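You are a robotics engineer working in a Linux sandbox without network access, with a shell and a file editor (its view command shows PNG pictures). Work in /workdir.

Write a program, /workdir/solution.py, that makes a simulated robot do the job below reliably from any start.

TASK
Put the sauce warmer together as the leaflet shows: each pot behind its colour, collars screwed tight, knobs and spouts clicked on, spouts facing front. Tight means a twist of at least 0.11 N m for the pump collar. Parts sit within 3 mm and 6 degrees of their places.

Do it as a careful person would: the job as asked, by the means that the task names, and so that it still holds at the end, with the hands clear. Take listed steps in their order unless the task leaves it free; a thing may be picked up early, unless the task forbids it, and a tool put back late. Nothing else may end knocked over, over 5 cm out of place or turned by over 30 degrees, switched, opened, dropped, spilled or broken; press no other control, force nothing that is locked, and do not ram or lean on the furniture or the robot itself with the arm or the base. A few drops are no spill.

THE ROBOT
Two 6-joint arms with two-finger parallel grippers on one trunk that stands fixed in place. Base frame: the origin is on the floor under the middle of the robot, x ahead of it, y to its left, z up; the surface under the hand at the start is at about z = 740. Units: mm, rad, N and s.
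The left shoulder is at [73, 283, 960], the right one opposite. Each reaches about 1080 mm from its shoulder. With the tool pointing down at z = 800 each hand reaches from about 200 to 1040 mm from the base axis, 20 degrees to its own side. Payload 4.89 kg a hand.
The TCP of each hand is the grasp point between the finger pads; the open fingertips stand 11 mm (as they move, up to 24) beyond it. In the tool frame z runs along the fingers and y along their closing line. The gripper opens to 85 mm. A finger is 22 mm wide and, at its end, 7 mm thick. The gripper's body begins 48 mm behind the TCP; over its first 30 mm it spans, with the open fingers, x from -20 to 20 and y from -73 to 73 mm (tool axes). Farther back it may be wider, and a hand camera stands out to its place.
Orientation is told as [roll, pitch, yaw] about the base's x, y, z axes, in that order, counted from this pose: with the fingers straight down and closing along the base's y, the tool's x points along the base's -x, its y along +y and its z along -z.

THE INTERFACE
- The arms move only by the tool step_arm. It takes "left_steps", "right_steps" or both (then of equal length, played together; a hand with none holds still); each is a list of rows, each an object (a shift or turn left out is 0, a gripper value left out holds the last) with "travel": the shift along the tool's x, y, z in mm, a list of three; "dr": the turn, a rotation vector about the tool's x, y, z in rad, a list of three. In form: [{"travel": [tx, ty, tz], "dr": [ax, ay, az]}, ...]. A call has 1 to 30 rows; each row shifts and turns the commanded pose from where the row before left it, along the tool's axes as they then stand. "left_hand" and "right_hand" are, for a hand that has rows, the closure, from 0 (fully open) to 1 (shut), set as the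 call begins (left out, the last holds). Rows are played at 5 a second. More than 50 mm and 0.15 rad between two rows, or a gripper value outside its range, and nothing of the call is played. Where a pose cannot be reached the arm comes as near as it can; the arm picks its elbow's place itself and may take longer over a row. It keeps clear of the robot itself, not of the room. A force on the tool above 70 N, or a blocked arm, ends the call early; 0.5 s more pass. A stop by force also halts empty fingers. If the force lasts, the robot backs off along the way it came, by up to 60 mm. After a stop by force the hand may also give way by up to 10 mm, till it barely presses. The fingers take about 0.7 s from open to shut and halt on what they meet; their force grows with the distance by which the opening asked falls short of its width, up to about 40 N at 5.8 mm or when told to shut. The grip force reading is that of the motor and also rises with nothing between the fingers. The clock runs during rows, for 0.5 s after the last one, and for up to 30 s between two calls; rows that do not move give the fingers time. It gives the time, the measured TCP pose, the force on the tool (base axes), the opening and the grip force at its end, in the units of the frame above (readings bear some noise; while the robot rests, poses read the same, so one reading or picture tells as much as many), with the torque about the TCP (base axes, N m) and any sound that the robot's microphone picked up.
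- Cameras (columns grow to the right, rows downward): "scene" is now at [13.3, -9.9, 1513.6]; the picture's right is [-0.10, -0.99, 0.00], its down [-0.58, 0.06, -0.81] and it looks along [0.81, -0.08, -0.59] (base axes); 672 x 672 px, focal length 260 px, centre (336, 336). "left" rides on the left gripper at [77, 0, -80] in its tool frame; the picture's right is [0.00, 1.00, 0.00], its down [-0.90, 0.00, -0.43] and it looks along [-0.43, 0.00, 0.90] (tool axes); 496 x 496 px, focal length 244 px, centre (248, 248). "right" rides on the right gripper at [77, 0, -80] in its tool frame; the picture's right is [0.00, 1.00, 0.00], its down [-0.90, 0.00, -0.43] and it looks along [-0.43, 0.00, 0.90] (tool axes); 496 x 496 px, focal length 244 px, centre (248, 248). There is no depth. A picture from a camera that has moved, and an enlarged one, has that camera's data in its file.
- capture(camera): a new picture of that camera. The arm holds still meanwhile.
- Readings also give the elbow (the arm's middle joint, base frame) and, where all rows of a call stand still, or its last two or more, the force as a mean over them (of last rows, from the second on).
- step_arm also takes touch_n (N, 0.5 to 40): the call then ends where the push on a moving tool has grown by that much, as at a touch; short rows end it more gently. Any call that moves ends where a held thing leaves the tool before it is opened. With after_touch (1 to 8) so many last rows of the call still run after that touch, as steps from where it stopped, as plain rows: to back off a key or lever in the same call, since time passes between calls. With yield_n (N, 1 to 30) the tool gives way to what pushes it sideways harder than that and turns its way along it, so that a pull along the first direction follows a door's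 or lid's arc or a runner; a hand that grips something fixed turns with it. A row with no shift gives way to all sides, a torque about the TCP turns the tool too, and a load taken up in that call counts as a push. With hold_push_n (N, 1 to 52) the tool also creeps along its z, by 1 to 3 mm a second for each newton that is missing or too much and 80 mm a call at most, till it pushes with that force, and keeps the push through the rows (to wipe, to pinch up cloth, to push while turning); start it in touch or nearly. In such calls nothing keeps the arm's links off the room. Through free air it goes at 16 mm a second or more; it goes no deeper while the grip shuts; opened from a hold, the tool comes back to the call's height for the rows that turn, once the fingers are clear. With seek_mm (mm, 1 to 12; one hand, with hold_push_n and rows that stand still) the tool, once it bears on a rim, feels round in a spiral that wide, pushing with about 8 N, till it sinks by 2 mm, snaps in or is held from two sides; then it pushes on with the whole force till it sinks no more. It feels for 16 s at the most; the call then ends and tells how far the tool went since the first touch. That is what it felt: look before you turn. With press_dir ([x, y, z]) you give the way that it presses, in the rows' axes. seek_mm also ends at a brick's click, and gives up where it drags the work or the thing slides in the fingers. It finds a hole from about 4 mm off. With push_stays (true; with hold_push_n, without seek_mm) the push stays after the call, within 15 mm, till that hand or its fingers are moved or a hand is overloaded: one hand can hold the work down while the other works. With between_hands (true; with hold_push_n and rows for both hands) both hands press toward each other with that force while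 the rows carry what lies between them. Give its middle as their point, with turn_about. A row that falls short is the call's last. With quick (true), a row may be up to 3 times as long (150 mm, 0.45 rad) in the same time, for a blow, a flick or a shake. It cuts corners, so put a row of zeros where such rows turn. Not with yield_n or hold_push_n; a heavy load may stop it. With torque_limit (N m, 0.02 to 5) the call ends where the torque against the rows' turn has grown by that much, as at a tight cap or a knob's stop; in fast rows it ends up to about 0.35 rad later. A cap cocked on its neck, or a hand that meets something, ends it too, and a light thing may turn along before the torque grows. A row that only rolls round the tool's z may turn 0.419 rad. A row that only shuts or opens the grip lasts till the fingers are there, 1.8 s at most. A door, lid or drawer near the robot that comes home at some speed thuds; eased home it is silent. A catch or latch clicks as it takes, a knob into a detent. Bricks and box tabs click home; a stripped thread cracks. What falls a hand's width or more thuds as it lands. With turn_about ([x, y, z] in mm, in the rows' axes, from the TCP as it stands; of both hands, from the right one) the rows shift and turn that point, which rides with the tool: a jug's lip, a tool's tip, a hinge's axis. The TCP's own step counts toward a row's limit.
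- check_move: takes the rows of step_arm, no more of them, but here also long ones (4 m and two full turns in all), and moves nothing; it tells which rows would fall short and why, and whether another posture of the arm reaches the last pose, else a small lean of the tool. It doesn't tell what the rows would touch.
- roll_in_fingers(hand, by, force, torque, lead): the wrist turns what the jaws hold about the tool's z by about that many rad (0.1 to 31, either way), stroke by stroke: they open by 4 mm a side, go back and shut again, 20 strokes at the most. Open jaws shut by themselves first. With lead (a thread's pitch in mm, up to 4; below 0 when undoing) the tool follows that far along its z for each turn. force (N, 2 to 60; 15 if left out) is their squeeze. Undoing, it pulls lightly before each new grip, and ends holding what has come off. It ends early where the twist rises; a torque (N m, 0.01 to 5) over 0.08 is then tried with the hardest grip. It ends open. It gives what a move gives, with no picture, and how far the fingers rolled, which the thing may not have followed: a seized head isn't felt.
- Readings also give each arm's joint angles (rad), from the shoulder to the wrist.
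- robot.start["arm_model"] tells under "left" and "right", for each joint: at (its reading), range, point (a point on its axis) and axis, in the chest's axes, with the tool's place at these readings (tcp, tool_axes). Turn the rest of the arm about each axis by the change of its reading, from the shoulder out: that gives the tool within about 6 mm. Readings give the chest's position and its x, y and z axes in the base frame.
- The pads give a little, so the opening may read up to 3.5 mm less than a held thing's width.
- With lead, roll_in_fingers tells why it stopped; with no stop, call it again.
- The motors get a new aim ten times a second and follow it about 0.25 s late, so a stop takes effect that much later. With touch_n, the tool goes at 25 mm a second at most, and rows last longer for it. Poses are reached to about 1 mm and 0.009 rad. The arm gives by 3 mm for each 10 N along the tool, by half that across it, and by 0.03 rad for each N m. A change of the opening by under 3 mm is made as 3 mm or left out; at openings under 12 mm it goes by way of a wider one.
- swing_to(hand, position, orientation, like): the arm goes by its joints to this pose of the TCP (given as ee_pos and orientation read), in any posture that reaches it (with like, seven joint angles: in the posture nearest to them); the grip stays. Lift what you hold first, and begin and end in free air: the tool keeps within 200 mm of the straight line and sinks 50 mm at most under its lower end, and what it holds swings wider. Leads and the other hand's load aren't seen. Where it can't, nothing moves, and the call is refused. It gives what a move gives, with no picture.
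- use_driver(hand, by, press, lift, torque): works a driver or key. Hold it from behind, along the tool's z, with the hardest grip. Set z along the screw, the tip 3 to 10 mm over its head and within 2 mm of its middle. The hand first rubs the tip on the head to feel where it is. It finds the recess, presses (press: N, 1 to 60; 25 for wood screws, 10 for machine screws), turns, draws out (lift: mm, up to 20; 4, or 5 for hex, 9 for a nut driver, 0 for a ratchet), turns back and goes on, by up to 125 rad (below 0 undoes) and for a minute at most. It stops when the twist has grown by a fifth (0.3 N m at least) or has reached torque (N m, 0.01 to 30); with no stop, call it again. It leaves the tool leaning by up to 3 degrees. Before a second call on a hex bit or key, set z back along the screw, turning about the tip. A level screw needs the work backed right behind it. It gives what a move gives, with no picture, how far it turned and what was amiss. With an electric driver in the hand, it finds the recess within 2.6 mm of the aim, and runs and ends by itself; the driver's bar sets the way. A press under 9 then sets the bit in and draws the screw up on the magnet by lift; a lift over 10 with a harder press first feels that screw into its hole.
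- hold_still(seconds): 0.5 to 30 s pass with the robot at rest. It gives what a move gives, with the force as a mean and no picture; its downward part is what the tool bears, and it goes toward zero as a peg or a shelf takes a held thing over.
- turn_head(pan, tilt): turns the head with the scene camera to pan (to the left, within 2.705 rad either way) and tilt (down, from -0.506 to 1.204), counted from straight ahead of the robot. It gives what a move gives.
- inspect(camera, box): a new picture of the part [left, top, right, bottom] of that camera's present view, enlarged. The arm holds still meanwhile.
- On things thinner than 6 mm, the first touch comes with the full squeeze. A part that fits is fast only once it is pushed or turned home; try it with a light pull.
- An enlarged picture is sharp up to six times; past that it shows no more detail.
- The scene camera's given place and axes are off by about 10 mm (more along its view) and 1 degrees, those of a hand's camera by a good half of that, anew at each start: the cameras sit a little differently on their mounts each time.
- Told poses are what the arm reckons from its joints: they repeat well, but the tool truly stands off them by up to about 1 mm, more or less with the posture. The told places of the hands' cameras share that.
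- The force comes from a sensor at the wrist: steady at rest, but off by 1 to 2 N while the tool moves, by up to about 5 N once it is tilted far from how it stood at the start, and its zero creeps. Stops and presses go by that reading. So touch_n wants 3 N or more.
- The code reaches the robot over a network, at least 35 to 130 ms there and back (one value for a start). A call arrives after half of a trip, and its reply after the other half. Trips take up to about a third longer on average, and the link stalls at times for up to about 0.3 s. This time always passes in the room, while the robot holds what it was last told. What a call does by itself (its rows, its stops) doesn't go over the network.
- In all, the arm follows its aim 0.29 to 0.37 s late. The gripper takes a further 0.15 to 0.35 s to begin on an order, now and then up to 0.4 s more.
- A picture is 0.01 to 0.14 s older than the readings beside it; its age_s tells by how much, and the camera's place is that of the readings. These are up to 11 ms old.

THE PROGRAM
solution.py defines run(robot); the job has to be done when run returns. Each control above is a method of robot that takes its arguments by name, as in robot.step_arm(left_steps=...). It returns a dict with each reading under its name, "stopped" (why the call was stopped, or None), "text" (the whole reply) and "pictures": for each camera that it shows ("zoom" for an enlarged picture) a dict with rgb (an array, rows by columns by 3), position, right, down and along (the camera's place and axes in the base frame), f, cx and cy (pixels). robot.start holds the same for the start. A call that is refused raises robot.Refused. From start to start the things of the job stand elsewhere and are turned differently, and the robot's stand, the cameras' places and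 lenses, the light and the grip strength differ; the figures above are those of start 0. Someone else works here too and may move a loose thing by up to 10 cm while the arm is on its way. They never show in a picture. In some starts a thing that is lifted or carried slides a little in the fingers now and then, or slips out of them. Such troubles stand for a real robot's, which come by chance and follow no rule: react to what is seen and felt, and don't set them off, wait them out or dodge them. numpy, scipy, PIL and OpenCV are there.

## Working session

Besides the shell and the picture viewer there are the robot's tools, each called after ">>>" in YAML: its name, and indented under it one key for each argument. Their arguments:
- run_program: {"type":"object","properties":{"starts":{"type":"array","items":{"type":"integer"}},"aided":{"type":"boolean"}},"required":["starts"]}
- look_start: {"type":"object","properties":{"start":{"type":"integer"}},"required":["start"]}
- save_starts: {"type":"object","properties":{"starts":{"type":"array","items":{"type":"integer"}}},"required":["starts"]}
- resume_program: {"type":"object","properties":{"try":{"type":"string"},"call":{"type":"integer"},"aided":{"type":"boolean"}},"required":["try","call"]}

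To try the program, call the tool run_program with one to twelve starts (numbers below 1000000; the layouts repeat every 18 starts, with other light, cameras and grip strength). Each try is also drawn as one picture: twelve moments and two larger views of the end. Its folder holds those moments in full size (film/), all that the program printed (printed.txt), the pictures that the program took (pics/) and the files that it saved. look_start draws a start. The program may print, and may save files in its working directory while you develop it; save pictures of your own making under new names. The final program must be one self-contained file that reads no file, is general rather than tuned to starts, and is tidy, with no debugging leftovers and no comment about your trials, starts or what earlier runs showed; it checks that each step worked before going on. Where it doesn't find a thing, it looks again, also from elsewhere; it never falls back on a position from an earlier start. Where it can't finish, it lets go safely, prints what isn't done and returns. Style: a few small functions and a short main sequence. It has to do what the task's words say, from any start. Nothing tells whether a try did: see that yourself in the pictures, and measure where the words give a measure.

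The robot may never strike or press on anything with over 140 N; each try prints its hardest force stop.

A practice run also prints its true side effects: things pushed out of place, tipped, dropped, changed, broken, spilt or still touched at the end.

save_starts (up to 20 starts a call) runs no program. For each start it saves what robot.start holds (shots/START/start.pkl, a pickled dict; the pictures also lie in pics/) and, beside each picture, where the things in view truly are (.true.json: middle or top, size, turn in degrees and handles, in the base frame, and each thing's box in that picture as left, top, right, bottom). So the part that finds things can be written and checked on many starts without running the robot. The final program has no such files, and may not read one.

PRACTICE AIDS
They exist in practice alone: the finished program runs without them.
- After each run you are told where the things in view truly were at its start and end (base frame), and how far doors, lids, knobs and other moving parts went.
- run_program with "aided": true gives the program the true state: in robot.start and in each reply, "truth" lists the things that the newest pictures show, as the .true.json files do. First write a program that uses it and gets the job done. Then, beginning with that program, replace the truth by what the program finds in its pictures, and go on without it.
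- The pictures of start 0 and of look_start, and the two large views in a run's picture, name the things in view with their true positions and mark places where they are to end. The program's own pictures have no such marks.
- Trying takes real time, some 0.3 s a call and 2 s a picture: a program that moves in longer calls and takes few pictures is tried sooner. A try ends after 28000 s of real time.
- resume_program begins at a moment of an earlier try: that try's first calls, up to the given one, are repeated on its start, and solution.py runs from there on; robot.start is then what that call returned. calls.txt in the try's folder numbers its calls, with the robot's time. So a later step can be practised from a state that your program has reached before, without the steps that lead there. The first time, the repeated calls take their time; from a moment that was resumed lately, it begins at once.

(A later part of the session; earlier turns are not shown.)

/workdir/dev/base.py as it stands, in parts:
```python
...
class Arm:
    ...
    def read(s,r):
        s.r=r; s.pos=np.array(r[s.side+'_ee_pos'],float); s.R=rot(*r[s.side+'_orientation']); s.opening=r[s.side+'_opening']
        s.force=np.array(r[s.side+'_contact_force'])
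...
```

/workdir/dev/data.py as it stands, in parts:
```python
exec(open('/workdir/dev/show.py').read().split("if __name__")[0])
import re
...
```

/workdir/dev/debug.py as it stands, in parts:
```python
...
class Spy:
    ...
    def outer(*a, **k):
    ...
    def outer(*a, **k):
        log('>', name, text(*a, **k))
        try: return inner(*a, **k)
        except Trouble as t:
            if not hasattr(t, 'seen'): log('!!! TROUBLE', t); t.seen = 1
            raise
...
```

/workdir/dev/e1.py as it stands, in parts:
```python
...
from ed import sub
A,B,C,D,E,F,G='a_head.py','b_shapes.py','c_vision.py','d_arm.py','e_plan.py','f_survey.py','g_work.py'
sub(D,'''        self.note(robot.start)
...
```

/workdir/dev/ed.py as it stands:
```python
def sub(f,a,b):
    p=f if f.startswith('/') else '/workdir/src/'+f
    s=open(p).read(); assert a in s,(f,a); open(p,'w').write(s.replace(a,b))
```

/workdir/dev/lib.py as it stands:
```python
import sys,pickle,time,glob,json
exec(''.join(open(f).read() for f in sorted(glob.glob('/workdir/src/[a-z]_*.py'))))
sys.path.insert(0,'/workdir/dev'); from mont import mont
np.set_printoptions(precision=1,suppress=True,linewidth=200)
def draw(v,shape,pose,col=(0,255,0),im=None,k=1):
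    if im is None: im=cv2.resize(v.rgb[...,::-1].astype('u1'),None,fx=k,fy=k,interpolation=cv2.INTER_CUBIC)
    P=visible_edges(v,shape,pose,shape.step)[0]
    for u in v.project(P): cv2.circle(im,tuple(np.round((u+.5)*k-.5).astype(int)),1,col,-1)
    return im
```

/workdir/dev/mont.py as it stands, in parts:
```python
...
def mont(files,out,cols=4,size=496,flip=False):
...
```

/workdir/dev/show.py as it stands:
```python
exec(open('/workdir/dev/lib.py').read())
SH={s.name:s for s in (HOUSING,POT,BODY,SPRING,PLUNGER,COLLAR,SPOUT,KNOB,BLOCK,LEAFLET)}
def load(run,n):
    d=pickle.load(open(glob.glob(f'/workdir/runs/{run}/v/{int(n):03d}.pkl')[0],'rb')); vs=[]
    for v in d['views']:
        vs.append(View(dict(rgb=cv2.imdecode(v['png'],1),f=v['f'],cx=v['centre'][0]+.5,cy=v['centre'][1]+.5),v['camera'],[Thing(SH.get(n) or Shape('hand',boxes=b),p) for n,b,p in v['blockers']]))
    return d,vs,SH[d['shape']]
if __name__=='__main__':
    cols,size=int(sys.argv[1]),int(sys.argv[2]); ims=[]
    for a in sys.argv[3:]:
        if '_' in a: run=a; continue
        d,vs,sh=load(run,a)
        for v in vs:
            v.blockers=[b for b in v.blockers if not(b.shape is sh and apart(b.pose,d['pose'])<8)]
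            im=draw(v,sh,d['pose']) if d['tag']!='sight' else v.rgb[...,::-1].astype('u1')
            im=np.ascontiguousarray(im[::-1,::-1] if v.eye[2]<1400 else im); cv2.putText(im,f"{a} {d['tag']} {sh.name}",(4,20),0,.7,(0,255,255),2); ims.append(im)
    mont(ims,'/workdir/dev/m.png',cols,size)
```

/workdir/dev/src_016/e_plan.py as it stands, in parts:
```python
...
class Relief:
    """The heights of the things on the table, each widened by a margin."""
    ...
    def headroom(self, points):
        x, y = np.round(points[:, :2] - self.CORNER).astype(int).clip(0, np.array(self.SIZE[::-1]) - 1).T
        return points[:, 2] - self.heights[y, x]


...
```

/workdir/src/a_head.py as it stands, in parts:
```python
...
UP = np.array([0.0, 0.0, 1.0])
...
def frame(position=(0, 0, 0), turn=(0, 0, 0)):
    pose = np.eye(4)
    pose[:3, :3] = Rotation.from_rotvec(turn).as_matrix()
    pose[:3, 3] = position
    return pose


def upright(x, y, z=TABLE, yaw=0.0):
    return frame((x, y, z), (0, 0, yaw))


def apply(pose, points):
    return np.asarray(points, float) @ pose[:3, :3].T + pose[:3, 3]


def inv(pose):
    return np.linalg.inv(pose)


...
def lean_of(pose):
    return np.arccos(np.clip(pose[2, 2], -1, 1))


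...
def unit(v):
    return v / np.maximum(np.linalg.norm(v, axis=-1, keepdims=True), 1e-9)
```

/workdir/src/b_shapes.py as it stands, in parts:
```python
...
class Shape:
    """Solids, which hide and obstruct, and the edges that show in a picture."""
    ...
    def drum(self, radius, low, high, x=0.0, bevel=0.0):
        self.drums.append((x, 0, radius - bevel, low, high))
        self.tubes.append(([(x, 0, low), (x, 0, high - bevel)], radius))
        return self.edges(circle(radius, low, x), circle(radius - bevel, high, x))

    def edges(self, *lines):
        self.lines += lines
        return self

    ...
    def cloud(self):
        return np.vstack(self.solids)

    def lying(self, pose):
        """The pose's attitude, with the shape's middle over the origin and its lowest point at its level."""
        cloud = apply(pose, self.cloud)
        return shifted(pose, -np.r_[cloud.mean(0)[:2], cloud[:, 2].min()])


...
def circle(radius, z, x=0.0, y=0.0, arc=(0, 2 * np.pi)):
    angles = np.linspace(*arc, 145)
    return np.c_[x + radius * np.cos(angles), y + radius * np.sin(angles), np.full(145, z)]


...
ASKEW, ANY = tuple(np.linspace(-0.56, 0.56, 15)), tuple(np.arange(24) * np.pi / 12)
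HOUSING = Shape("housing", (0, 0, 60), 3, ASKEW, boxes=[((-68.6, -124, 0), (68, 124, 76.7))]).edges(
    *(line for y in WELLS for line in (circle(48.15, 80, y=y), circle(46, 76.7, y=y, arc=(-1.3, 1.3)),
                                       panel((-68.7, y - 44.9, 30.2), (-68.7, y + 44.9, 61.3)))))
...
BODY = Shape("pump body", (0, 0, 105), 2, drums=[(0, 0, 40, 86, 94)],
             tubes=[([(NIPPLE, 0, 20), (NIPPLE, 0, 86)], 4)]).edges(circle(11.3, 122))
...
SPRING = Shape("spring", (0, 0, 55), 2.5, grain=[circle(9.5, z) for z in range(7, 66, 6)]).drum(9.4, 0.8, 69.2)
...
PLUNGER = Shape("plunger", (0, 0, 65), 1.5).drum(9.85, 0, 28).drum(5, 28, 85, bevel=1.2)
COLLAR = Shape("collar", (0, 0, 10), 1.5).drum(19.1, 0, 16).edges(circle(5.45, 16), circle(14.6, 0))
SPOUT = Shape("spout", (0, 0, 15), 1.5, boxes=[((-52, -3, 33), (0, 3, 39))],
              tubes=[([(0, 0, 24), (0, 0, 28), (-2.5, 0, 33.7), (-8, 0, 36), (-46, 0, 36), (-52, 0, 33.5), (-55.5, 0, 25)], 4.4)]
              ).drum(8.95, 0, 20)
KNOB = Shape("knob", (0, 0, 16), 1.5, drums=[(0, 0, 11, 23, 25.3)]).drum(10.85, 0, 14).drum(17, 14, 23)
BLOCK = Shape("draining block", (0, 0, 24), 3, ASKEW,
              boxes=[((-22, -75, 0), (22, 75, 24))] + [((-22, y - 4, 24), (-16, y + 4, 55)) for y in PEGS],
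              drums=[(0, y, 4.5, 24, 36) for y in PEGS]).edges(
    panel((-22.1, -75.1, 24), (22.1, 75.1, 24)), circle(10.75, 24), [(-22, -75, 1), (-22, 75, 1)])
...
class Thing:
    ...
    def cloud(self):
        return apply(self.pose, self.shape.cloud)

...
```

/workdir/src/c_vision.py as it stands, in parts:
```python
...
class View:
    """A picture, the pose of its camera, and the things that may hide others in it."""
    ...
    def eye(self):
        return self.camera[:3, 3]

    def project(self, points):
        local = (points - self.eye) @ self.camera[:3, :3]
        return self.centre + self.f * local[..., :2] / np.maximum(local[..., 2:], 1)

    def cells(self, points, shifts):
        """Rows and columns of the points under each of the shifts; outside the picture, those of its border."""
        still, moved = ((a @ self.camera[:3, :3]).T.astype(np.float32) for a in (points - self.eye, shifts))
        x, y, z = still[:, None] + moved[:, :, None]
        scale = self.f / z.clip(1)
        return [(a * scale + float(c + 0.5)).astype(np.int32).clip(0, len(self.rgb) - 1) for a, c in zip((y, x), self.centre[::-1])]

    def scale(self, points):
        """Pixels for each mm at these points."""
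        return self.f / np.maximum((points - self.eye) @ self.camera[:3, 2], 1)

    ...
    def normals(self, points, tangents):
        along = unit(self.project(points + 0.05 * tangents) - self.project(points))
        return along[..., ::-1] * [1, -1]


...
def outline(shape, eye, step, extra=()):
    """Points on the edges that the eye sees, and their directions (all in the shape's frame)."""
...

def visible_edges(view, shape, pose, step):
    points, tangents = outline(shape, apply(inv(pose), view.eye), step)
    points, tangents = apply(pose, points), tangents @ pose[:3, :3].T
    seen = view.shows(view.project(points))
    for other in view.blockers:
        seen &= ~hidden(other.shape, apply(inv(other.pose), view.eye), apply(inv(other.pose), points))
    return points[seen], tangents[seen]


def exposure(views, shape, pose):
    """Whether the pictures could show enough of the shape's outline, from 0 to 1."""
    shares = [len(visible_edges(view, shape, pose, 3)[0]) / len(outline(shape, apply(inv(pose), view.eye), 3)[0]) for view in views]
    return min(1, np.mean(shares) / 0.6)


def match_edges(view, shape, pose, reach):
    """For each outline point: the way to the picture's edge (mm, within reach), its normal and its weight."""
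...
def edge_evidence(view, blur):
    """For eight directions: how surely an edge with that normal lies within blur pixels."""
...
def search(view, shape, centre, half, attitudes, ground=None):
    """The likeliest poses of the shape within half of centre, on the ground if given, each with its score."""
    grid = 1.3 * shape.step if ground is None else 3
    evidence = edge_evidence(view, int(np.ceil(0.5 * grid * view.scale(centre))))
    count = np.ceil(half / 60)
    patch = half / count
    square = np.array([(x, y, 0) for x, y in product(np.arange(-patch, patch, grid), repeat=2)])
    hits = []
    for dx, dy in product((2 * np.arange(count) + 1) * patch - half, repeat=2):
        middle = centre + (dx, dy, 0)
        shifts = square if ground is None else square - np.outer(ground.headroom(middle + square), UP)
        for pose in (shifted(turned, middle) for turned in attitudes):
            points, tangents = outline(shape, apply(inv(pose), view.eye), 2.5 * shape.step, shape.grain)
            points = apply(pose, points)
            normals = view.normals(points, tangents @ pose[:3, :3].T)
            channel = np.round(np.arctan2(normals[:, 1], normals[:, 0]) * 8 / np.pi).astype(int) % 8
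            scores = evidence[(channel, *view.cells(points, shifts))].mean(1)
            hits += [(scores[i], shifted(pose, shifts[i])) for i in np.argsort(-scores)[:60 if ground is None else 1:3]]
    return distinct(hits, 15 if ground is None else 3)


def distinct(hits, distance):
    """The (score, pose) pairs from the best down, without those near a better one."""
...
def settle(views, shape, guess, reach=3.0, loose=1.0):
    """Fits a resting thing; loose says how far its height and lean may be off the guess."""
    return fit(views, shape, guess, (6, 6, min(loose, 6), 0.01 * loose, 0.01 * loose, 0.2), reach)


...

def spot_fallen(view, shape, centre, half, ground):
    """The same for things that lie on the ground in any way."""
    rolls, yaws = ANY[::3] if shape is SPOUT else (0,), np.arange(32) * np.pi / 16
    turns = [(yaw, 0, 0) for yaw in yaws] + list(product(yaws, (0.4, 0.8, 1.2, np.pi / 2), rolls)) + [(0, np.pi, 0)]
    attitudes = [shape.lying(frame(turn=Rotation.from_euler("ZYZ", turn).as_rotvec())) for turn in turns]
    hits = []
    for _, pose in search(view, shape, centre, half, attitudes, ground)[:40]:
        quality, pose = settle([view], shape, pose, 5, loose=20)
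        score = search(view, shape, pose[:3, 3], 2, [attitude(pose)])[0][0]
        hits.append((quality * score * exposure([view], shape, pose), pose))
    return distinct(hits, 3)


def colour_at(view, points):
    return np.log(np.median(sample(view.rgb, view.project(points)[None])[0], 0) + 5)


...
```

```bash
cd /workdir; cat > dev/falls.py <<'EOF'
exec(open('/workdir/dev/show.py').read().split("if __name__")[0])
def unpack(v): return View(dict(rgb=cv2.imdecode(v['png'],1),f=v['f'],cx=v['centre'][0]+.5,cy=v['centre'][1]+.5),v['camera'],[Thing(SH.get(n) or Shape('hand',boxes=b),p) for n,b,p in v['blockers']])
def falls():
    for f in sorted(glob.glob('/workdir/runs/*/fall_*.pkl'), key=lambda f:(f.split('/')[-2],int(f.split('_')[-1][:-4]))):
        d=pickle.load(open(f,'rb'))
        if d['truth']['centre'][2]<700: continue
        d['name']=f.split('/')[-2].replace('_start','s')+'/'+f.split('_')[-1][:-4]; d['views']=[unpack(v) for v in d['views']]; d['shape']=SH[d['shape']]
        d['things']=[Thing(SH[n],p) for n,p in d['things']]; d['c']=np.array(d['truth']['centre'])
        yield d
def centre_of(shape,pose): return apply(pose,(-25.5 if shape is SPOUT else 0,0,shape.cloud[:,2].max()/2))
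if __name__=='__main__':
    ims=[]
    for d in falls():
        if d['name'] not in sys.argv[3:] and len(sys.argv)>3: continue
        for k in map(int,sys.argv[1].split(',')):
            v=d['views'][k]; im=np.ascontiguousarray(v.rgb[...,::-1].astype('u1')); cv2.circle(im,tuple(v.project(d['c']).astype(int)),4,(0,255,0),1)
            im=np.ascontiguousarray(im[::-1,::-1] if v.eye[2]<1400 else im); cv2.putText(im,d['name'],(4,20),0,.7,(0,255,255),2); ims.append(im)
    mont(ims,'/workdir/dev/m.png',int(sys.argv[2].split('x')[0]),int(sys.argv[2].split('x')[1]))
EOF
python3 dev/falls.py 2 6x260
```

```text
(no output)
```

View /workdir/dev/m.png

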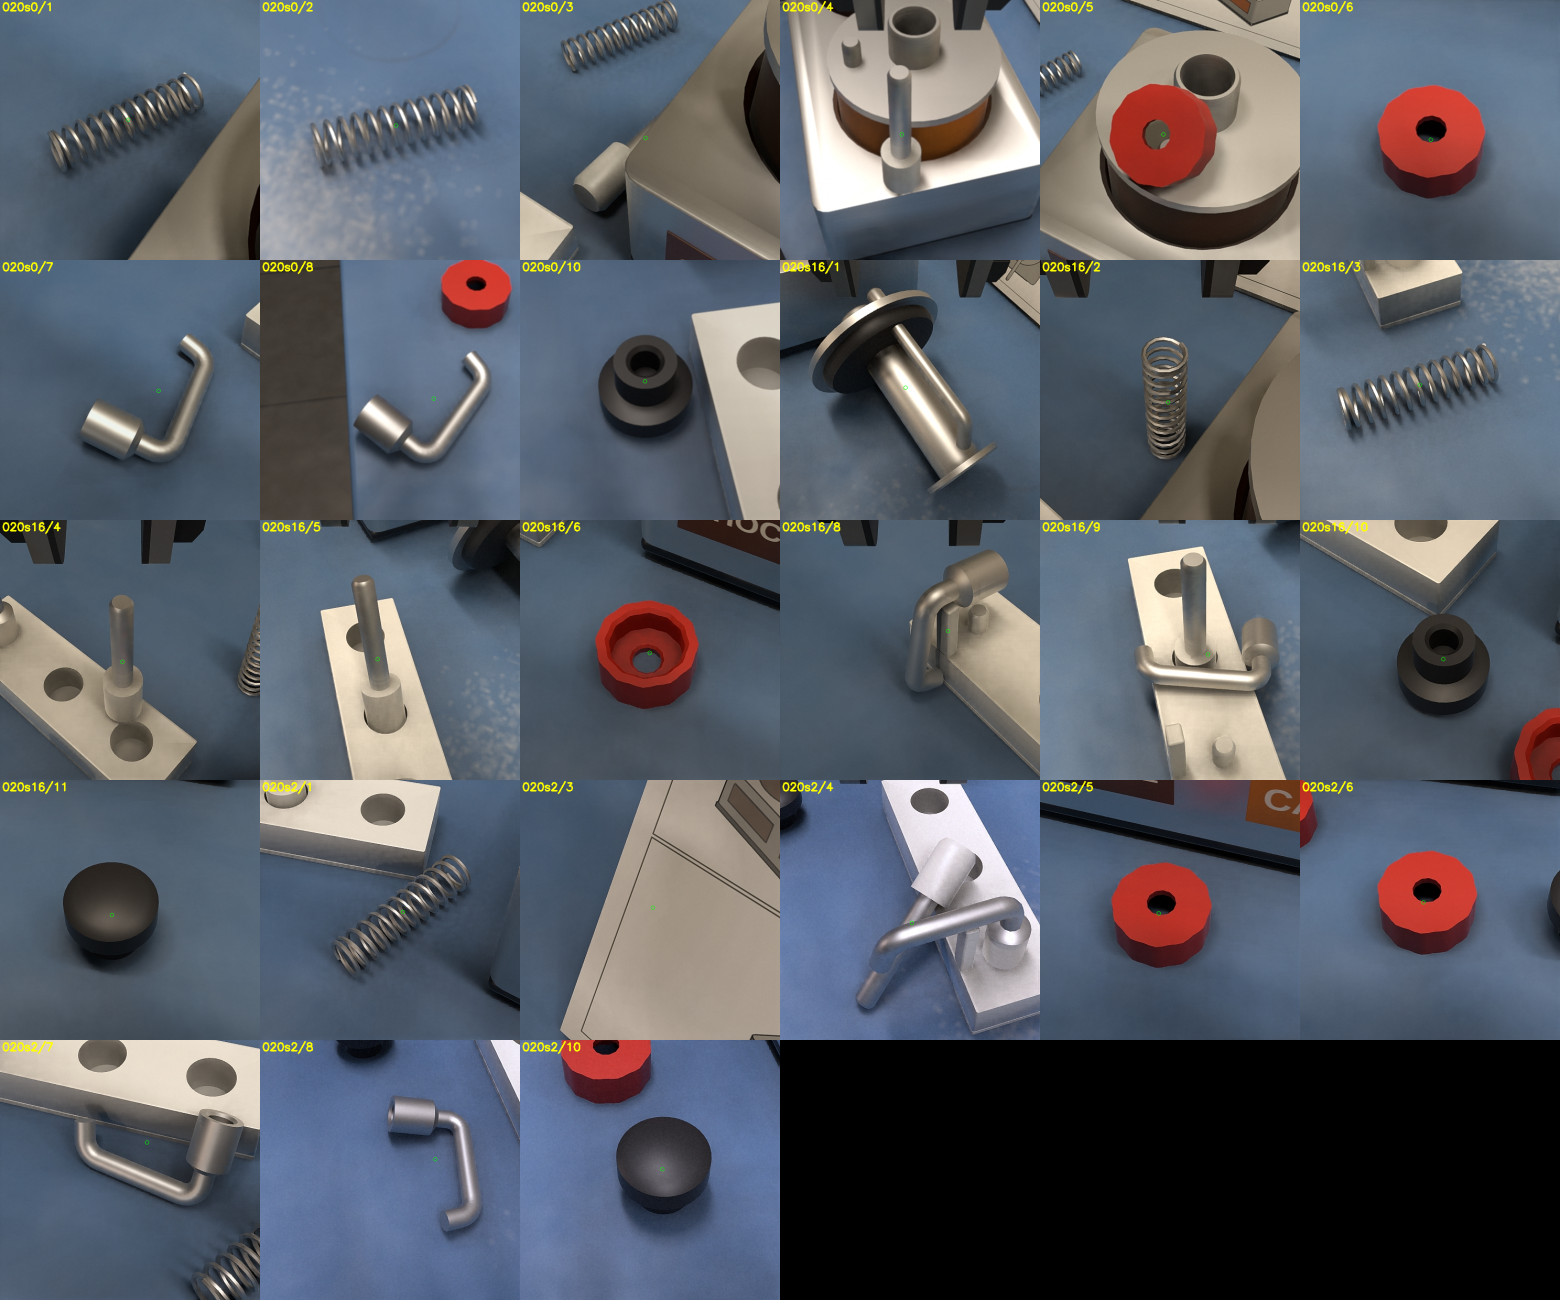

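```bash
cd /workdir; cat > dev/f1.py <<'EOF'
exec(open('/workdir/dev/falls.py').read().split("if __name__")[0])
out=[]
part=int(sys.argv[1])
for i,d in enumerate(falls()):
    if i%2!=part: continue
    shape=d['shape']
    if np.abs(d['c']-d['centre'])[:2].max()>125: continue
    ground=Relief([t for t in d['things'] if t.shape in (HOUSING,BLOCK,BODY)],0)
    for k in (0,1):
        view=d['views'][k]
        rolls, yaws = ANY[::3] if shape is SPOUT else (0,), np.arange(32) * np.pi / 16
        turns = [(yaw, 0, 0) for yaw in (yaws if shape is SPOUT else [0])] + list(product(yaws, (0.4, 0.8, 1.2, np.pi / 2)+(1.9,)*(shape in (SPOUT,PLUNGER))+(2.4,)*(shape is SPOUT), rolls)) + [(0, np.pi, 0)]
        attitudes = [shape.lying(frame(turn=Rotation.from_euler("ZYZ", turn).as_rotvec())) for turn in turns]
        t0=time.time()
        grid=3; evidence=edge_evidence(view,int(np.ceil(0.5*grid*view.scale(d['centre'])))); half=130; count=3; patch=half/count
        square = np.array([(x, y, 0) for x, y in product(np.arange(-patch, patch, grid), repeat=2)]); hits=[]
        for dx, dy in product((2 * np.arange(count) + 1) * patch - half, repeat=2):
            middle = d['centre'] + (dx, dy, 0); shifts = square - np.outer(ground.headroom(middle + square), UP)
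            for pose in (shifted(turned, middle) for turned in attitudes):
                points, tangents = outline(shape, apply(inv(pose), view.eye), 2.5 * shape.step, shape.grain)
                points = apply(pose, points); normals = view.normals(points, tangents @ pose[:3, :3].T)
                channel = np.round(np.arctan2(normals[:, 1], normals[:, 0]) * 8 / np.pi).astype(int) % 8
                scores = evidence[(channel, *view.cells(points, shifts))].mean(1); j=scores.argmax()
                px=view.project(points)/view.scale(middle)
                hits.append((scores[j],shifted(pose,shifts[j]),cv2.arcLength(cv2.convexHull(px.astype('f4')),True),len(np.unique(px//5,axis=0))))
        out.append((d['name'],k,hits)); print(d['name'],k,'%.0fs'%(time.time()-t0),flush=True)
pickle.dump(out,open(f'/tmp/hits{part}.pkl','wb'))
EOF
export OMP_NUM_THREADS=1 OPENBLAS_NUM_THREADS=1; (python3 dev/f1.py 0 > /tmp/o0 2>&1 &  python3 dev/f1.py 1 > /tmp/o1 2>&1; wait); cat /tmp/o0 /tmp/o1 | tr '\n' ';'
```

```text
Traceback (most recent call last):;  File "/workdir/dev/f1.py", line 1, in <module>;    exec(open('/workdir/dev/falls.py').read().split("if __name__")[0]);    ~~~~^^^^^^^^^^^^^^^^^^^^^^^^^^^^^^^^^^^^^^^^^^^^^^^^^^^^^^^^^^^^^^;  File "<string>", line 1;    exec(open('/workdir/dev/show.py').read().split(";                                                   ^;SyntaxError: unterminated string literal (detected at line 1);Traceback (most recent call last):;  File "/workdir/dev/f1.py", line 1, in <module>;    exec(open('/workdir/dev/falls.py').read().split("if __name__")[0]);    ~~~~^^^^^^^^^^^^^^^^^^^^^^^^^^^^^^^^^^^^^^^^^^^^^^^^^^^^^^^^^^^^^^;  File "<string>", line 1;    exec(open('/workdir/dev/show.py').read().split(";                                                   ^;SyntaxError: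 unterminated string literal (detected at line 1);
```

```bash
cd /workdir; sed -i "1s/.*/exec(open('\/workdir\/dev\/falls.py').read().rsplit('if __name__',1)[0])/" dev/f1.py
export OMP_NUM_THREADS=1 OPENBLAS_NUM_THREADS=1; (python3 dev/f1.py 0 > /tmp/o0 2>&1 &  python3 dev/f1.py 1 > /tmp/o1 2>&1; wait); cat /tmp/o0 /tmp/o1 | tr '\n' ';'
```

```text
020s0/1 0 2s;020s0/1 1 3s;020s0/3 0 3s;020s0/3 1 3s;020s0/5 0 2s;020s0/5 1 2s;020s0/7 0 22s;020s0/7 1 24s;020s0/10 0 2s;020s0/10 1 3s;020s16/2 0 3s;020s16/2 1 3s;020s16/4 0 3s;020s16/4 1 3s;020s16/6 0 2s;020s16/6 1 2s;020s16/9 0 25s;020s16/9 1 26s;020s16/11 0 2s;020s16/11 1 3s;020s2/5 0 3s;020s2/5 1 3s;020s2/7 0 28s;020s2/7 1 25s;020s2/10 0 2s;020s2/10 1 2s;020s0/2 0 2s;020s0/2 1 3s;020s0/4 0 3s;020s0/4 1 3s;020s0/6 0 2s;020s0/6 1 2s;020s16/1 0 6s;020s16/1 1 6s;020s16/3 0 3s;020s16/3 1 3s;020s16/5 0 3s;020s16/5 1 3s;020s16/8 0 24s;020s16/8 1 24s;020s16/10 0 2s;020s16/10 1 2s;020s2/1 0 3s;020s2/1 1 3s;020s2/4 0 3s;020s2/4 1 3s;020s2/6 0 2s;020s2/6 1 2s;020s2/8 0 25s;020s2/8 1 29s;
```

```bash
cd /workdir; cat > dev/f2.py <<'EOF'
exec(open('/workdir/dev/falls.py').read().rsplit('if __name__',1)[0])
H={(n,k):h for p in (0,1) for n,k,h in pickle.load(open(f'/tmp/hits{p}.pkl','rb'))}
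def ray_err(view,p,c): return np.linalg.norm(view.project(p)-view.project(c))/view.scale(c)
rules=dict(mean=lambda s,per,n:s, per=lambda s,per,n:(s-.2)*per**.5, per1=lambda s,per,n:(s-.25)*per, n=lambda s,per,n:(s-.2)*n**.5, n1=lambda s,per,n:(s-.25)*n, n0=lambda s,per,n:(s-.1)*n**.5)
print(list(rules))
for d in falls():
  row=[]
  for k in (0,1):
    if (d['name'],k) not in H: continue
    v=d['views'][k]; sh=d['shape']; hits=H[d['name'],k]
    others=[t.middle for t in d['things'] if t.shape is sh]+[np.array(t['centre']) for t in d['scene'] if sh.name.split()[-1] in t['name'] and np.linalg.norm(t['centre']-d['c'])>15]
    hits=[h for h in hits if all(ray_err(v,centre_of(sh,h[1]),o)>22 for o in others)]
    tl=d['truth']['tilt']; tl=min(tl,180-tl) if sh is SPRING else tl
    good=[ray_err(v,centre_of(sh,h[1]),d['c'])<9 and abs(np.degrees(lean_of(h[1]))-tl)<25 for h in hits]
    for r in rules.values():
        order=sorted(range(len(hits)),key=lambda i:-r(hits[i][0],*hits[i][2:]))
        row.append(next((j for j,i in enumerate(order) if good[i]),-1))
    row.append('%.2f |'%max([h[0] for h,g in zip(hits,good) if g]+[0]))
  if row: print(f"{d['name']:10s}{d['shape'].name:10s} l{d['truth']['tilt']:<4}",*(f'{x:>4}' for x in row))
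EOF
python3 dev/f2.py
```

```text
['mean', 'per', 'per1', 'n', 'n1', 'n0']
020s0/1   spring     l90     11    7    7    6    4    6 0.56 |    1    0    0    0    0    0 0.65 |
020s0/2   spring     l90      9    4    2    2    0    0 0.48 |    1    0    0    0    0    0 0.66 |
020s0/3   plunger    l95      4    0    0    0    0    0 0.62 |    8    1    1    1    1    1 0.59 |
020s0/4   plunger    l0       0    0    1    0    0    0 0.67 |    0    0    0    0    0    0 0.77 |
020s0/5   collar     l38      0    0    0    0    0    0 0.83 |    0    0    0    0    0    0 0.87 |
020s0/6   collar     l0       0    0    0    1    1    1 0.89 |    0    0    0    0    0    0 0.89 |
020s0/7   spout      l105     1    0    0    0    0    0 0.66 |    0    0    0    0    0    0 0.71 |
020s0/10  knob       l180    37   41   43    0    0    0 0.78 |   11    9    9    0    0    0 0.79 |
020s16/1  pump body  l76      0    0    0    0    0    0 0.53 |    0    0    0    0    0    0 0.49 |
020s16/2  spring     l0       4    0    0    0    0    0 0.66 |    1    1    1    1    1    1 0.65 |
020s16/3  spring     l90     14    1    0    2    0    0 0.47 |    0    0    0    0    0    0 0.71 |
020s16/4  plunger    l0       7    5    5    4    2    3 0.61 |    0    0    0    0    0    0 0.73 |
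020s16/5  plunger    l22      5    5    8    0    0    0 0.58 |    2    0    0    0    0    0 0.62 |
020s16/6  collar     l180     0    0    1    0    0    0 0.87 |    0    0    0    0    0    0 0.89 |
020s16/8  spout      l80     32  105  103  107   98  101 0.53 |    1    0    0    0    0    0 0.67 |
020s16/9  spout      l77      0    0    0    0    0    0 0.66 |    7    9    8    3    3    3 0.58 |
020s16/10 knob       l180    54   54   61    0    0    0 0.83 |    8    6    4    0    0    0 0.83 |
020s16/11 knob       l0       0    0    0    0    0    0 0.91 |    2    2    2    0    0    0 0.86 |
020s2/1   spring     l90     26    4    0    1    0    0 0.48 |    4    1    0    1    0    0 0.57 |
020s2/4   plunger    l121     8    0    0    2    0    1 0.53 |    0    0    0    0    0    0 0.59 |
020s2/5   collar     l0       0    0    0    0    0    0 0.89 |    0    0    0    0    0    0 0.89 |
020s2/6   collar     l0       0    0    0    1    2    1 0.89 |    0    0    0    0    0    0 0.89 |
020s2/7   spout      l141     0    0    0    0    0    0 0.62 |    0    0    0    0    0    0 0.79 |
020s2/8   spout      l105     0    0    0    0    1    0 0.66 |    0    0    0    0    0    0 0.71 |
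020s2/10  knob       l0       0    0    0    0    0    2 0.94 |    0    0    0    0    0    0 0.89 |
```

```bash
cd /workdir; cp -r src dev/src_019; cat > dev/f3.py <<'EOF'
exec(open('/workdir/dev/falls.py').read().rsplit('if __name__',1)[0])
for d in falls():
    if d['name'] in ('020s16/6','020s16/10','020s0/10'):
        sh=d['shape']; vs=d['views'][2:]
        g=frame(d['c']+(0,0,sh.cloud[:,2].max()/2),(np.pi,0,0))
        q,p=settle(vs,sh,g,5,20); q,p=settle(vs,sh,p,2,2); print(d['name'],q,p[:3,3],np.degrees(lean_of(p)))
        up=upright(*p[:2,3]); print(' upright',settle(vs,sh,up,5,20)[0])
        for z in (0,):
          row=[]
          for r in (np.arange(13,18,.4) if sh is COLLAR else np.arange(4,9,.4)):
            c=Shape('c',step=1).edges(circle(r,z)); s=[]
            for v in vs:
                _,_,gap,w=match_edges(v,c,p,0.5); s.append(np.mean((np.abs(gap)<.3)*np.sqrt(w)))
            row.append('%.1f:%.2f'%(r,np.mean(s)))
          print(z,*row)
EOF
python3 dev/f3.py
```

```text
020s0/10 0.8306878306878307 [ 700.2 -117.   765.7] 179.4061979846848
 upright 0.3722627737226277
0 4.0:0.26 4.4:0.39 4.8:0.26 5.2:0.22 5.6:0.24 6.0:0.09 6.4:0.42 6.8:0.75 7.2:0.12 7.6:0.05 8.0:0.08 8.4:0.07 8.8:0.07
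020s16/6 0.5678391959798995 [756.4 184.7 756. ] 178.53551769641385
 upright 0.6363636363636364
0 13.0:0.34 13.4:0.38 13.8:0.29 14.2:0.23 14.6:0.31 15.0:0.35 15.4:0.47 15.8:0.50 16.2:0.19 16.6:0.05 17.0:0.07 17.4:0.07 17.8:0.05
020s16/10 0.6117021276595744 [768.7 240.8 765.4] 178.4695513686613
 upright 0.32
0 4.0:0.25 4.4:0.33 4.8:0.39 5.2:0.21 5.6:0.21 6.0:0.17 6.4:0.48 6.8:0.50 7.2:0.36 7.6:0.16 8.0:0.07 8.4:0.08 8.8:0.08
```

```bash
cd /workdir; cat > dev/f3.py <<'EOF'
exec(open('/workdir/dev/falls.py').read().rsplit('if __name__',1)[0])
cs=[(d['name'],d['views'][2:],d['c']) for d in falls() if d['shape'] is COLLAR and d['truth']['tilt'] in (0,180)]
d,vs,sh=load('019_start14',364); cs.append(('019inv',vs[1:],np.array([832,-196,748.])))
for name,vs,c in cs:
    row=[]
    for r,k in ((14.6,1),(15.3,1),(15.6,1),(15.9,1),(15.6,2),(15.6,3)):
        sh=Shape("collar", (0, 0, 10), 1.5).drum(19.1, 0, 16).edges(*[circle(5.45, 16)]*k, circle(r, 0))
        row.append('%.2f/%.2f'%tuple(max(settle(vs,sh,g,reach,20)[0] for reach in (2,5)) for g in (frame(c-(0,0,8)),frame(c+(0,0,8),(np.pi,0,0)))))
    print(name,*row)
EOF
python3 dev/f3.py
```

```text
020s0/6 0.79/0.53 0.79/0.52 0.79/0.52 0.79/0.52 0.81/0.52 0.83/0.52
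020s16/6 0.64/0.58 0.64/0.68 0.64/0.71 0.64/0.67 0.61/0.71 0.54/0.71
020s2/5 0.72/0.48 0.72/0.47 0.72/0.47 0.72/0.46 0.74/0.47 0.77/0.47
020s2/6 0.63/0.42 0.63/0.42 0.63/0.41 0.63/0.41 0.64/0.41 0.63/0.41
019inv 0.79/0.71 0.79/0.79 0.79/0.92 0.79/0.80 0.70/0.92 0.65/0.92
```

```bash
cd /workdir; cat > /tmp/e.py <<'EOF'
exec(open('/workdir/dev/ed.py').read())
sub('b_shapes.py','''.edges(circle(5.45, 16), circle(14.6, 0))''','''.edges(circle(15.6, 0), *[circle(5.45, 16)] * 2)''')
sub('b_shapes.py','''.drum(10.85, 0, 14).drum(17, 14, 23)''','''.drum(10.85, 0, 14).drum(17, 14, 23).edges(circle(6.7, 0))''')
s=open('/workdir/src/c_vision.py').read()
a=s.index('def spot_fallen'); b=s.index('def colour_at')
s=s[:a]+'''def spot_fallen(view, shape, centre, half, ground):
    """Poses in which a thing of this shape may lie on the ground; first those that explain most of the picture."""
    def extent(pose):
        points = visible_edges(view, shape, pose, 2.5 * shape.step, shape.grain)[0]
        return len(np.unique(view.project(points) // (5 * view.scale(centre)), axis=0))

    rolls, yaws = ANY[::3] if shape is SPOUT else (0,), np.arange(32) * np.pi / 16
    turns = [(0, 0, 0), (0, np.pi, 0), *product(yaws, (0.4, 0.8, 1.2, np.pi / 2, 1.9, 2.4), rolls)]
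    attitudes = [shape.lying(frame(turn=Rotation.from_euler("ZYZ", turn).as_rotvec())) for turn in turns]
    hits = sorted(search(view, shape, centre, half, attitudes, ground), key=first, reverse=True)[:300]
    hits = [((score - 0.25) * extent(pose), pose) for score, pose in hits if score > 0.42]
    return [pose for _, pose in sorted(hits, key=first, reverse=True)]


'''+s[b:]
s=s.replace('''def visible_edges(view, shape, pose, step):
    points, tangents = outline(shape, apply(inv(pose), view.eye), step)''','''def visible_edges(view, shape, pose, step, extra=()):
    points, tangents = outline(shape, apply(inv(pose), view.eye), step, extra)''')
s=s.replace("    return distinct(hits, 15 if ground is None else 3)","    return distinct(hits, 15) if ground is None else hits")
open('/workdir/src/c_vision.py','w').write(s)
EOF
python3 /tmp/e.py; cat > dev/f4.py <<'EOF'
exec(open('/workdir/dev/falls.py').read().rsplit('if __name__',1)[0])
out={}
for i,d in enumerate(falls()):
    if i%2!=int(sys.argv[1]) or np.abs(d['c']-d['centre'])[:2].max()>145: continue
    ground=Relief([t for t in d['things'] if t.shape in (HOUSING,BLOCK,BODY)],0)
    for k in (0,1): out[d['name'],k]=spot_fallen(d['views'][k],d['shape'],d['centre'],150,ground)
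pickle.dump(out,open(f'/tmp/hits{sys.argv[1]}.pkl','wb'))
EOF
cat > dev/f5.py <<'EOF'
exec(open('/workdir/dev/falls.py').read().rsplit('if __name__',1)[0])
H={k:h for p in (0,1) for k,h in pickle.load(open(f'/tmp/hits{p}.pkl','rb')).items()}
def ray_err(view,p,c): return np.linalg.norm(view.project(p)-view.project(c))/view.scale(c)
for i,d in enumerate(falls()):
  if i%2!=int(sys.argv[1]): continue
  row=[]
  for k in (0,1):
    if (d['name'],k) not in H: continue
    v=d['views'][k]; sh=d['shape']; t0=time.time()
    others=[np.array(t['centre']) for t in d['scene'] if sh.name.split()[-1] in t['name'] and np.linalg.norm(t['centre']-d['c'])>15]
    taken=Relief([o for o in d['things'] if o.shape is not BLOCK or sh not in (PLUNGER,SPOUT)],0)
    found=[Thing(sh,p) for p in H[d['name'],k] if all(ray_err(v,centre_of(sh,p),o)>22 for o in others)]
    found=[t for t in found if np.mean(taken.headroom(t.cloud) < -5) < 0.25]
    for rank in range(6):
        if not found: row.append('none'); break
        alike=[t for t in found if np.linalg.norm(t.middle-found[0].middle)<25]; found=[t for t in found if t not in alike]
        if ray_err(v,centre_of(sh,alike[0].pose),d['c'])<25:
            guesses=[shifted(t.pose, depth * unit(v.eye - t.middle)) for t in alike[:5] for depth in (0, -10, 10, -20, 20)]
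            if sh in (COLLAR,KNOB): guesses+=[g@frame((0,0,sh.cloud[:,2].max()),(np.pi,0,0)) for g in guesses]
            vs=[v]+d['views'][2:]
            fits=[settle(vs,sh,g,5,20) for g in guesses]; q,p=max(((q*exposure(vs,sh,p),p) for q,p in fits),key=first)
            row.append(f"rank {rank} q{q:.2f} err {np.linalg.norm(centre_of(sh,p)-d['c']):4.1f} l{np.degrees(lean_of(p)):4.0f} {time.time()-t0:2.0f}s |"); break
    else: row.append('miss |')
  if row: print(f"{d['name']:10s}{d['shape'].name:10s} l{d['truth']['tilt']:<4}",*row,flush=True)
EOF
export OMP_NUM_THREADS=1 OPENBLAS_NUM_THREADS=1; (python3 dev/f4.py 0 &  python3 dev/f4.py 1; wait)
```

```text
(no output)
```

```bash
cd /workdir; export OMP_NUM_THREADS=1 OPENBLAS_NUM_THREADS=1; (python3 dev/f5.py 0 > /tmp/o0 2>&1 &  python3 dev/f5.py 1 > /tmp/o1 2>&1; wait); sort -k2,2 /tmp/o0 /tmp/o1
```

```text
020s0/5   collar     l38   rank 0 q0.78 err  0.2 l  38  5s | rank 0 q0.84 err  0.2 l  38  5s |
020s0/6   collar     l0    rank 0 q0.68 err  0.5 l   1  5s | rank 0 q0.81 err  0.4 l   0  5s |
020s2/5   collar     l0    rank 0 q0.78 err  1.3 l   1  4s | rank 0 q0.76 err  1.3 l   0  5s |
020s2/6   collar     l0    rank 0 q0.70 err  1.7 l   1  5s | rank 0 q0.72 err  1.7 l   0  5s |
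020s0/3   plunger    l95   rank 0 q0.54 err  1.2 l  95  3s | rank 3 q0.64 err  1.2 l  95  3s |
020s0/4   plunger    l0    rank 0 q0.75 err  0.5 l   0  3s | rank 0 q0.81 err  0.6 l   0  3s |
020s2/4   plunger    l121  rank 0 q0.51 err  2.2 l 116  2s | rank 0 q0.68 err  1.3 l 120  2s |
020s0/7   spout      l105  rank 0 q0.74 err  1.6 l 105  2s | rank 0 q0.68 err  2.4 l 104  2s |
020s2/7   spout      l141  rank 0 q0.62 err  1.8 l 140  2s | rank 0 q0.57 err  2.7 l 139  2s |
020s2/8   spout      l105  rank 0 q0.42 err  9.7 l  46  2s | rank 0 q0.68 err  1.7 l 108  2s |
020s0/1   spring     l90   rank 0 q0.44 err  8.0 l 108 27s | rank 0 q0.63 err  1.7 l  90 26s |
020s0/2   spring     l90   rank 0 q0.58 err  2.6 l  89 27s | rank 0 q0.64 err  1.3 l  90 25s |
020s2/1   spring     l90   rank 0 q0.64 err  2.8 l  91 23s | rank 0 q0.72 err  1.6 l  90 23s |
020s16/6  collar     l180  rank 0 q0.38 err  7.5 l  42  4s | rank 0 q0.71 err  0.8 l 180  4s |
020s0/10  knob       l180  rank 0 q0.72 err  0.4 l 180  5s | rank 0 q0.82 err  0.4 l 180  5s |
020s2/10  knob       l0    rank 0 q0.66 err  3.0 l  29  4s | rank 0 q0.91 err  0.8 l   0  4s |
020s16/4  plunger    l0    rank 1 q0.83 err  0.6 l   0  0s | rank 0 q0.69 err  0.6 l   0  2s |
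020s16/5  plunger    l22   rank 0 q0.88 err  1.0 l  22  2s | rank 0 q0.70 err  1.2 l  22  2s |
020s16/1  pump body  l76   rank 0 q0.43 err  1.9 l  72  1s | rank 0 q0.72 err  0.7 l  75  3s |
020s16/8  spout      l80   rank 3 q0.46 err 26.9 l 143  2s | rank 0 q0.65 err  2.2 l  80  2s |
020s16/9  spout      l77   rank 0 q0.41 err 17.1 l 140  2s | miss |
020s16/2  spring     l0    rank 0 q0.66 err  0.9 l 180 21s | rank 0 q0.64 err  2.1 l 180 21s |
020s16/3  spring     l90   rank 0 q0.64 err  1.8 l  91 24s | rank 0 q0.68 err  2.8 l  90 21s |
020s16/10 knob       l180  rank 1 q0.55 err 11.7 l   2  4s | rank 0 q0.67 err  0.9 l 180  4s |
020s16/11 knob       l0    rank 0 q0.52 err  2.8 l  26  4s | rank 0 q0.75 err  1.1 l   0  4s |
```

```bash
cd /workdir; python3 - <<'EOF'
s=open('/workdir/dev/f5.py').read()
s=s.replace("for t in alike[:5] for depth in (0, -10, 10, -20, 20)]","for t in alike[:N:K] for depth in D]")
s=s.replace("            if sh in (COLLAR,KNOB): guesses+=[g@frame((0,0,sh.cloud[:,2].max()),(np.pi,0,0)) for g in guesses]\n","            if sh in (COLLAR,KNOB): guesses+=[shifted(t,alike[0].middle-Thing(sh,t).middle) for t in (frame(),frame(turn=(np.pi,0,0)))]\n")
s=s.replace("def ray_err","N,K,D=eval(sys.argv[2])\ndef ray_err")
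s=s.replace("if i%2!=int(sys.argv[1]): continue","if i%2!=int(sys.argv[1]) or d['shape'] is SPRING and len(sys.argv)>3: continue")
open('/workdir/dev/f5.py','w').write(s)
EOF
export OMP_NUM_THREADS=1 OPENBLAS_NUM_THREADS=1; A="12,1,(0,-12,12)"; (python3 dev/f5.py 0 $A > /tmp/o0 2>&1 &  python3 dev/f5.py 1 $A > /tmp/o1 2>&1; wait); sort -k2,2 /tmp/o0 /tmp/o1
```

```text
020s0/5   collar     l38   rank 0 q0.81 err  0.2 l  38  3s | rank 0 q0.84 err  0.2 l  38  3s |
020s0/6   collar     l0    rank 0 q0.67 err  0.5 l   1  3s | rank 0 q0.81 err  0.4 l   0  3s |
020s2/5   collar     l0    rank 0 q0.78 err  1.3 l   1  4s | rank 0 q0.77 err  1.3 l   0  4s |
020s2/6   collar     l0    rank 0 q0.68 err  1.6 l   1  4s | rank 0 q0.70 err  1.6 l   0  4s |
020s0/3   plunger    l95   rank 0 q0.53 err  1.2 l  95  3s | rank 3 q0.64 err  1.2 l  95  3s |
020s0/4   plunger    l0    rank 0 q0.75 err  0.5 l   0  2s | rank 0 q0.81 err  0.6 l   0  3s |
020s2/4   plunger    l121  rank 0 q0.52 err  2.3 l 116  3s | rank 0 q0.63 err  3.6 l 125  4s |
020s0/7   spout      l105  rank 0 q0.74 err  1.6 l 105  3s | rank 0 q0.68 err  2.4 l 104  3s |
020s2/7   spout      l141  rank 0 q0.62 err  1.8 l 140  3s | rank 0 q0.57 err  2.7 l 139  3s |
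020s2/8   spout      l105  rank 0 q0.40 err  5.9 l  72  3s | rank 0 q0.68 err  1.7 l 108  3s |
020s0/1   spring     l90   rank 0 q0.40 err  7.1 l 110 34s | rank 0 q0.63 err  1.7 l  90 33s |
020s0/2   spring     l90   rank 0 q0.58 err  2.6 l  89 27s | rank 0 q0.64 err  1.3 l  90 33s |
020s2/1   spring     l90   rank 0 q0.64 err  2.8 l  91 34s | rank 0 q0.72 err  1.6 l  90 35s |
020s16/6  collar     l180  rank 0 q0.65 err  0.8 l 179  3s | rank 0 q0.72 err  0.8 l 180  4s |
020s0/10  knob       l180  rank 0 q0.71 err  0.4 l 180  3s | rank 0 q0.83 err  0.4 l 180  3s |
020s2/10  knob       l0    rank 0 q0.94 err  0.8 l   0  3s | rank 0 q0.91 err  0.8 l   0  3s |
020s16/4  plunger    l0    rank 1 q0.83 err  0.6 l   0  0s | rank 0 q0.69 err  0.6 l   0  2s |
020s16/5  plunger    l22   rank 0 q0.88 err  1.0 l  22  3s | rank 0 q0.70 err  1.2 l  22  3s |
020s16/1  pump body  l76   rank 0 q0.43 err  1.9 l  72  1s | rank 0 q0.71 err  0.7 l  75  2s |
020s16/8  spout      l80   rank 3 q0.78 err  1.4 l  80  3s | rank 0 q0.65 err  2.2 l  80  3s |
020s16/9  spout      l77   rank 0 q0.38 err 50.3 l 139  3s | miss |
020s16/2  spring     l0    rank 0 q0.66 err  0.9 l 180 29s | rank 0 q0.64 err  2.1 l 180 32s |
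020s16/3  spring     l90   rank 0 q0.65 err  1.9 l  89 31s | rank 0 q0.68 err  2.8 l  90 32s |
020s16/10 knob       l180  rank 1 q0.60 err 11.4 l   1  3s | rank 0 q0.67 err  0.9 l 180  3s |
020s16/11 knob       l0    rank 0 q0.72 err  1.0 l   1  3s | rank 0 q0.75 err  1.1 l   0  3s |
```

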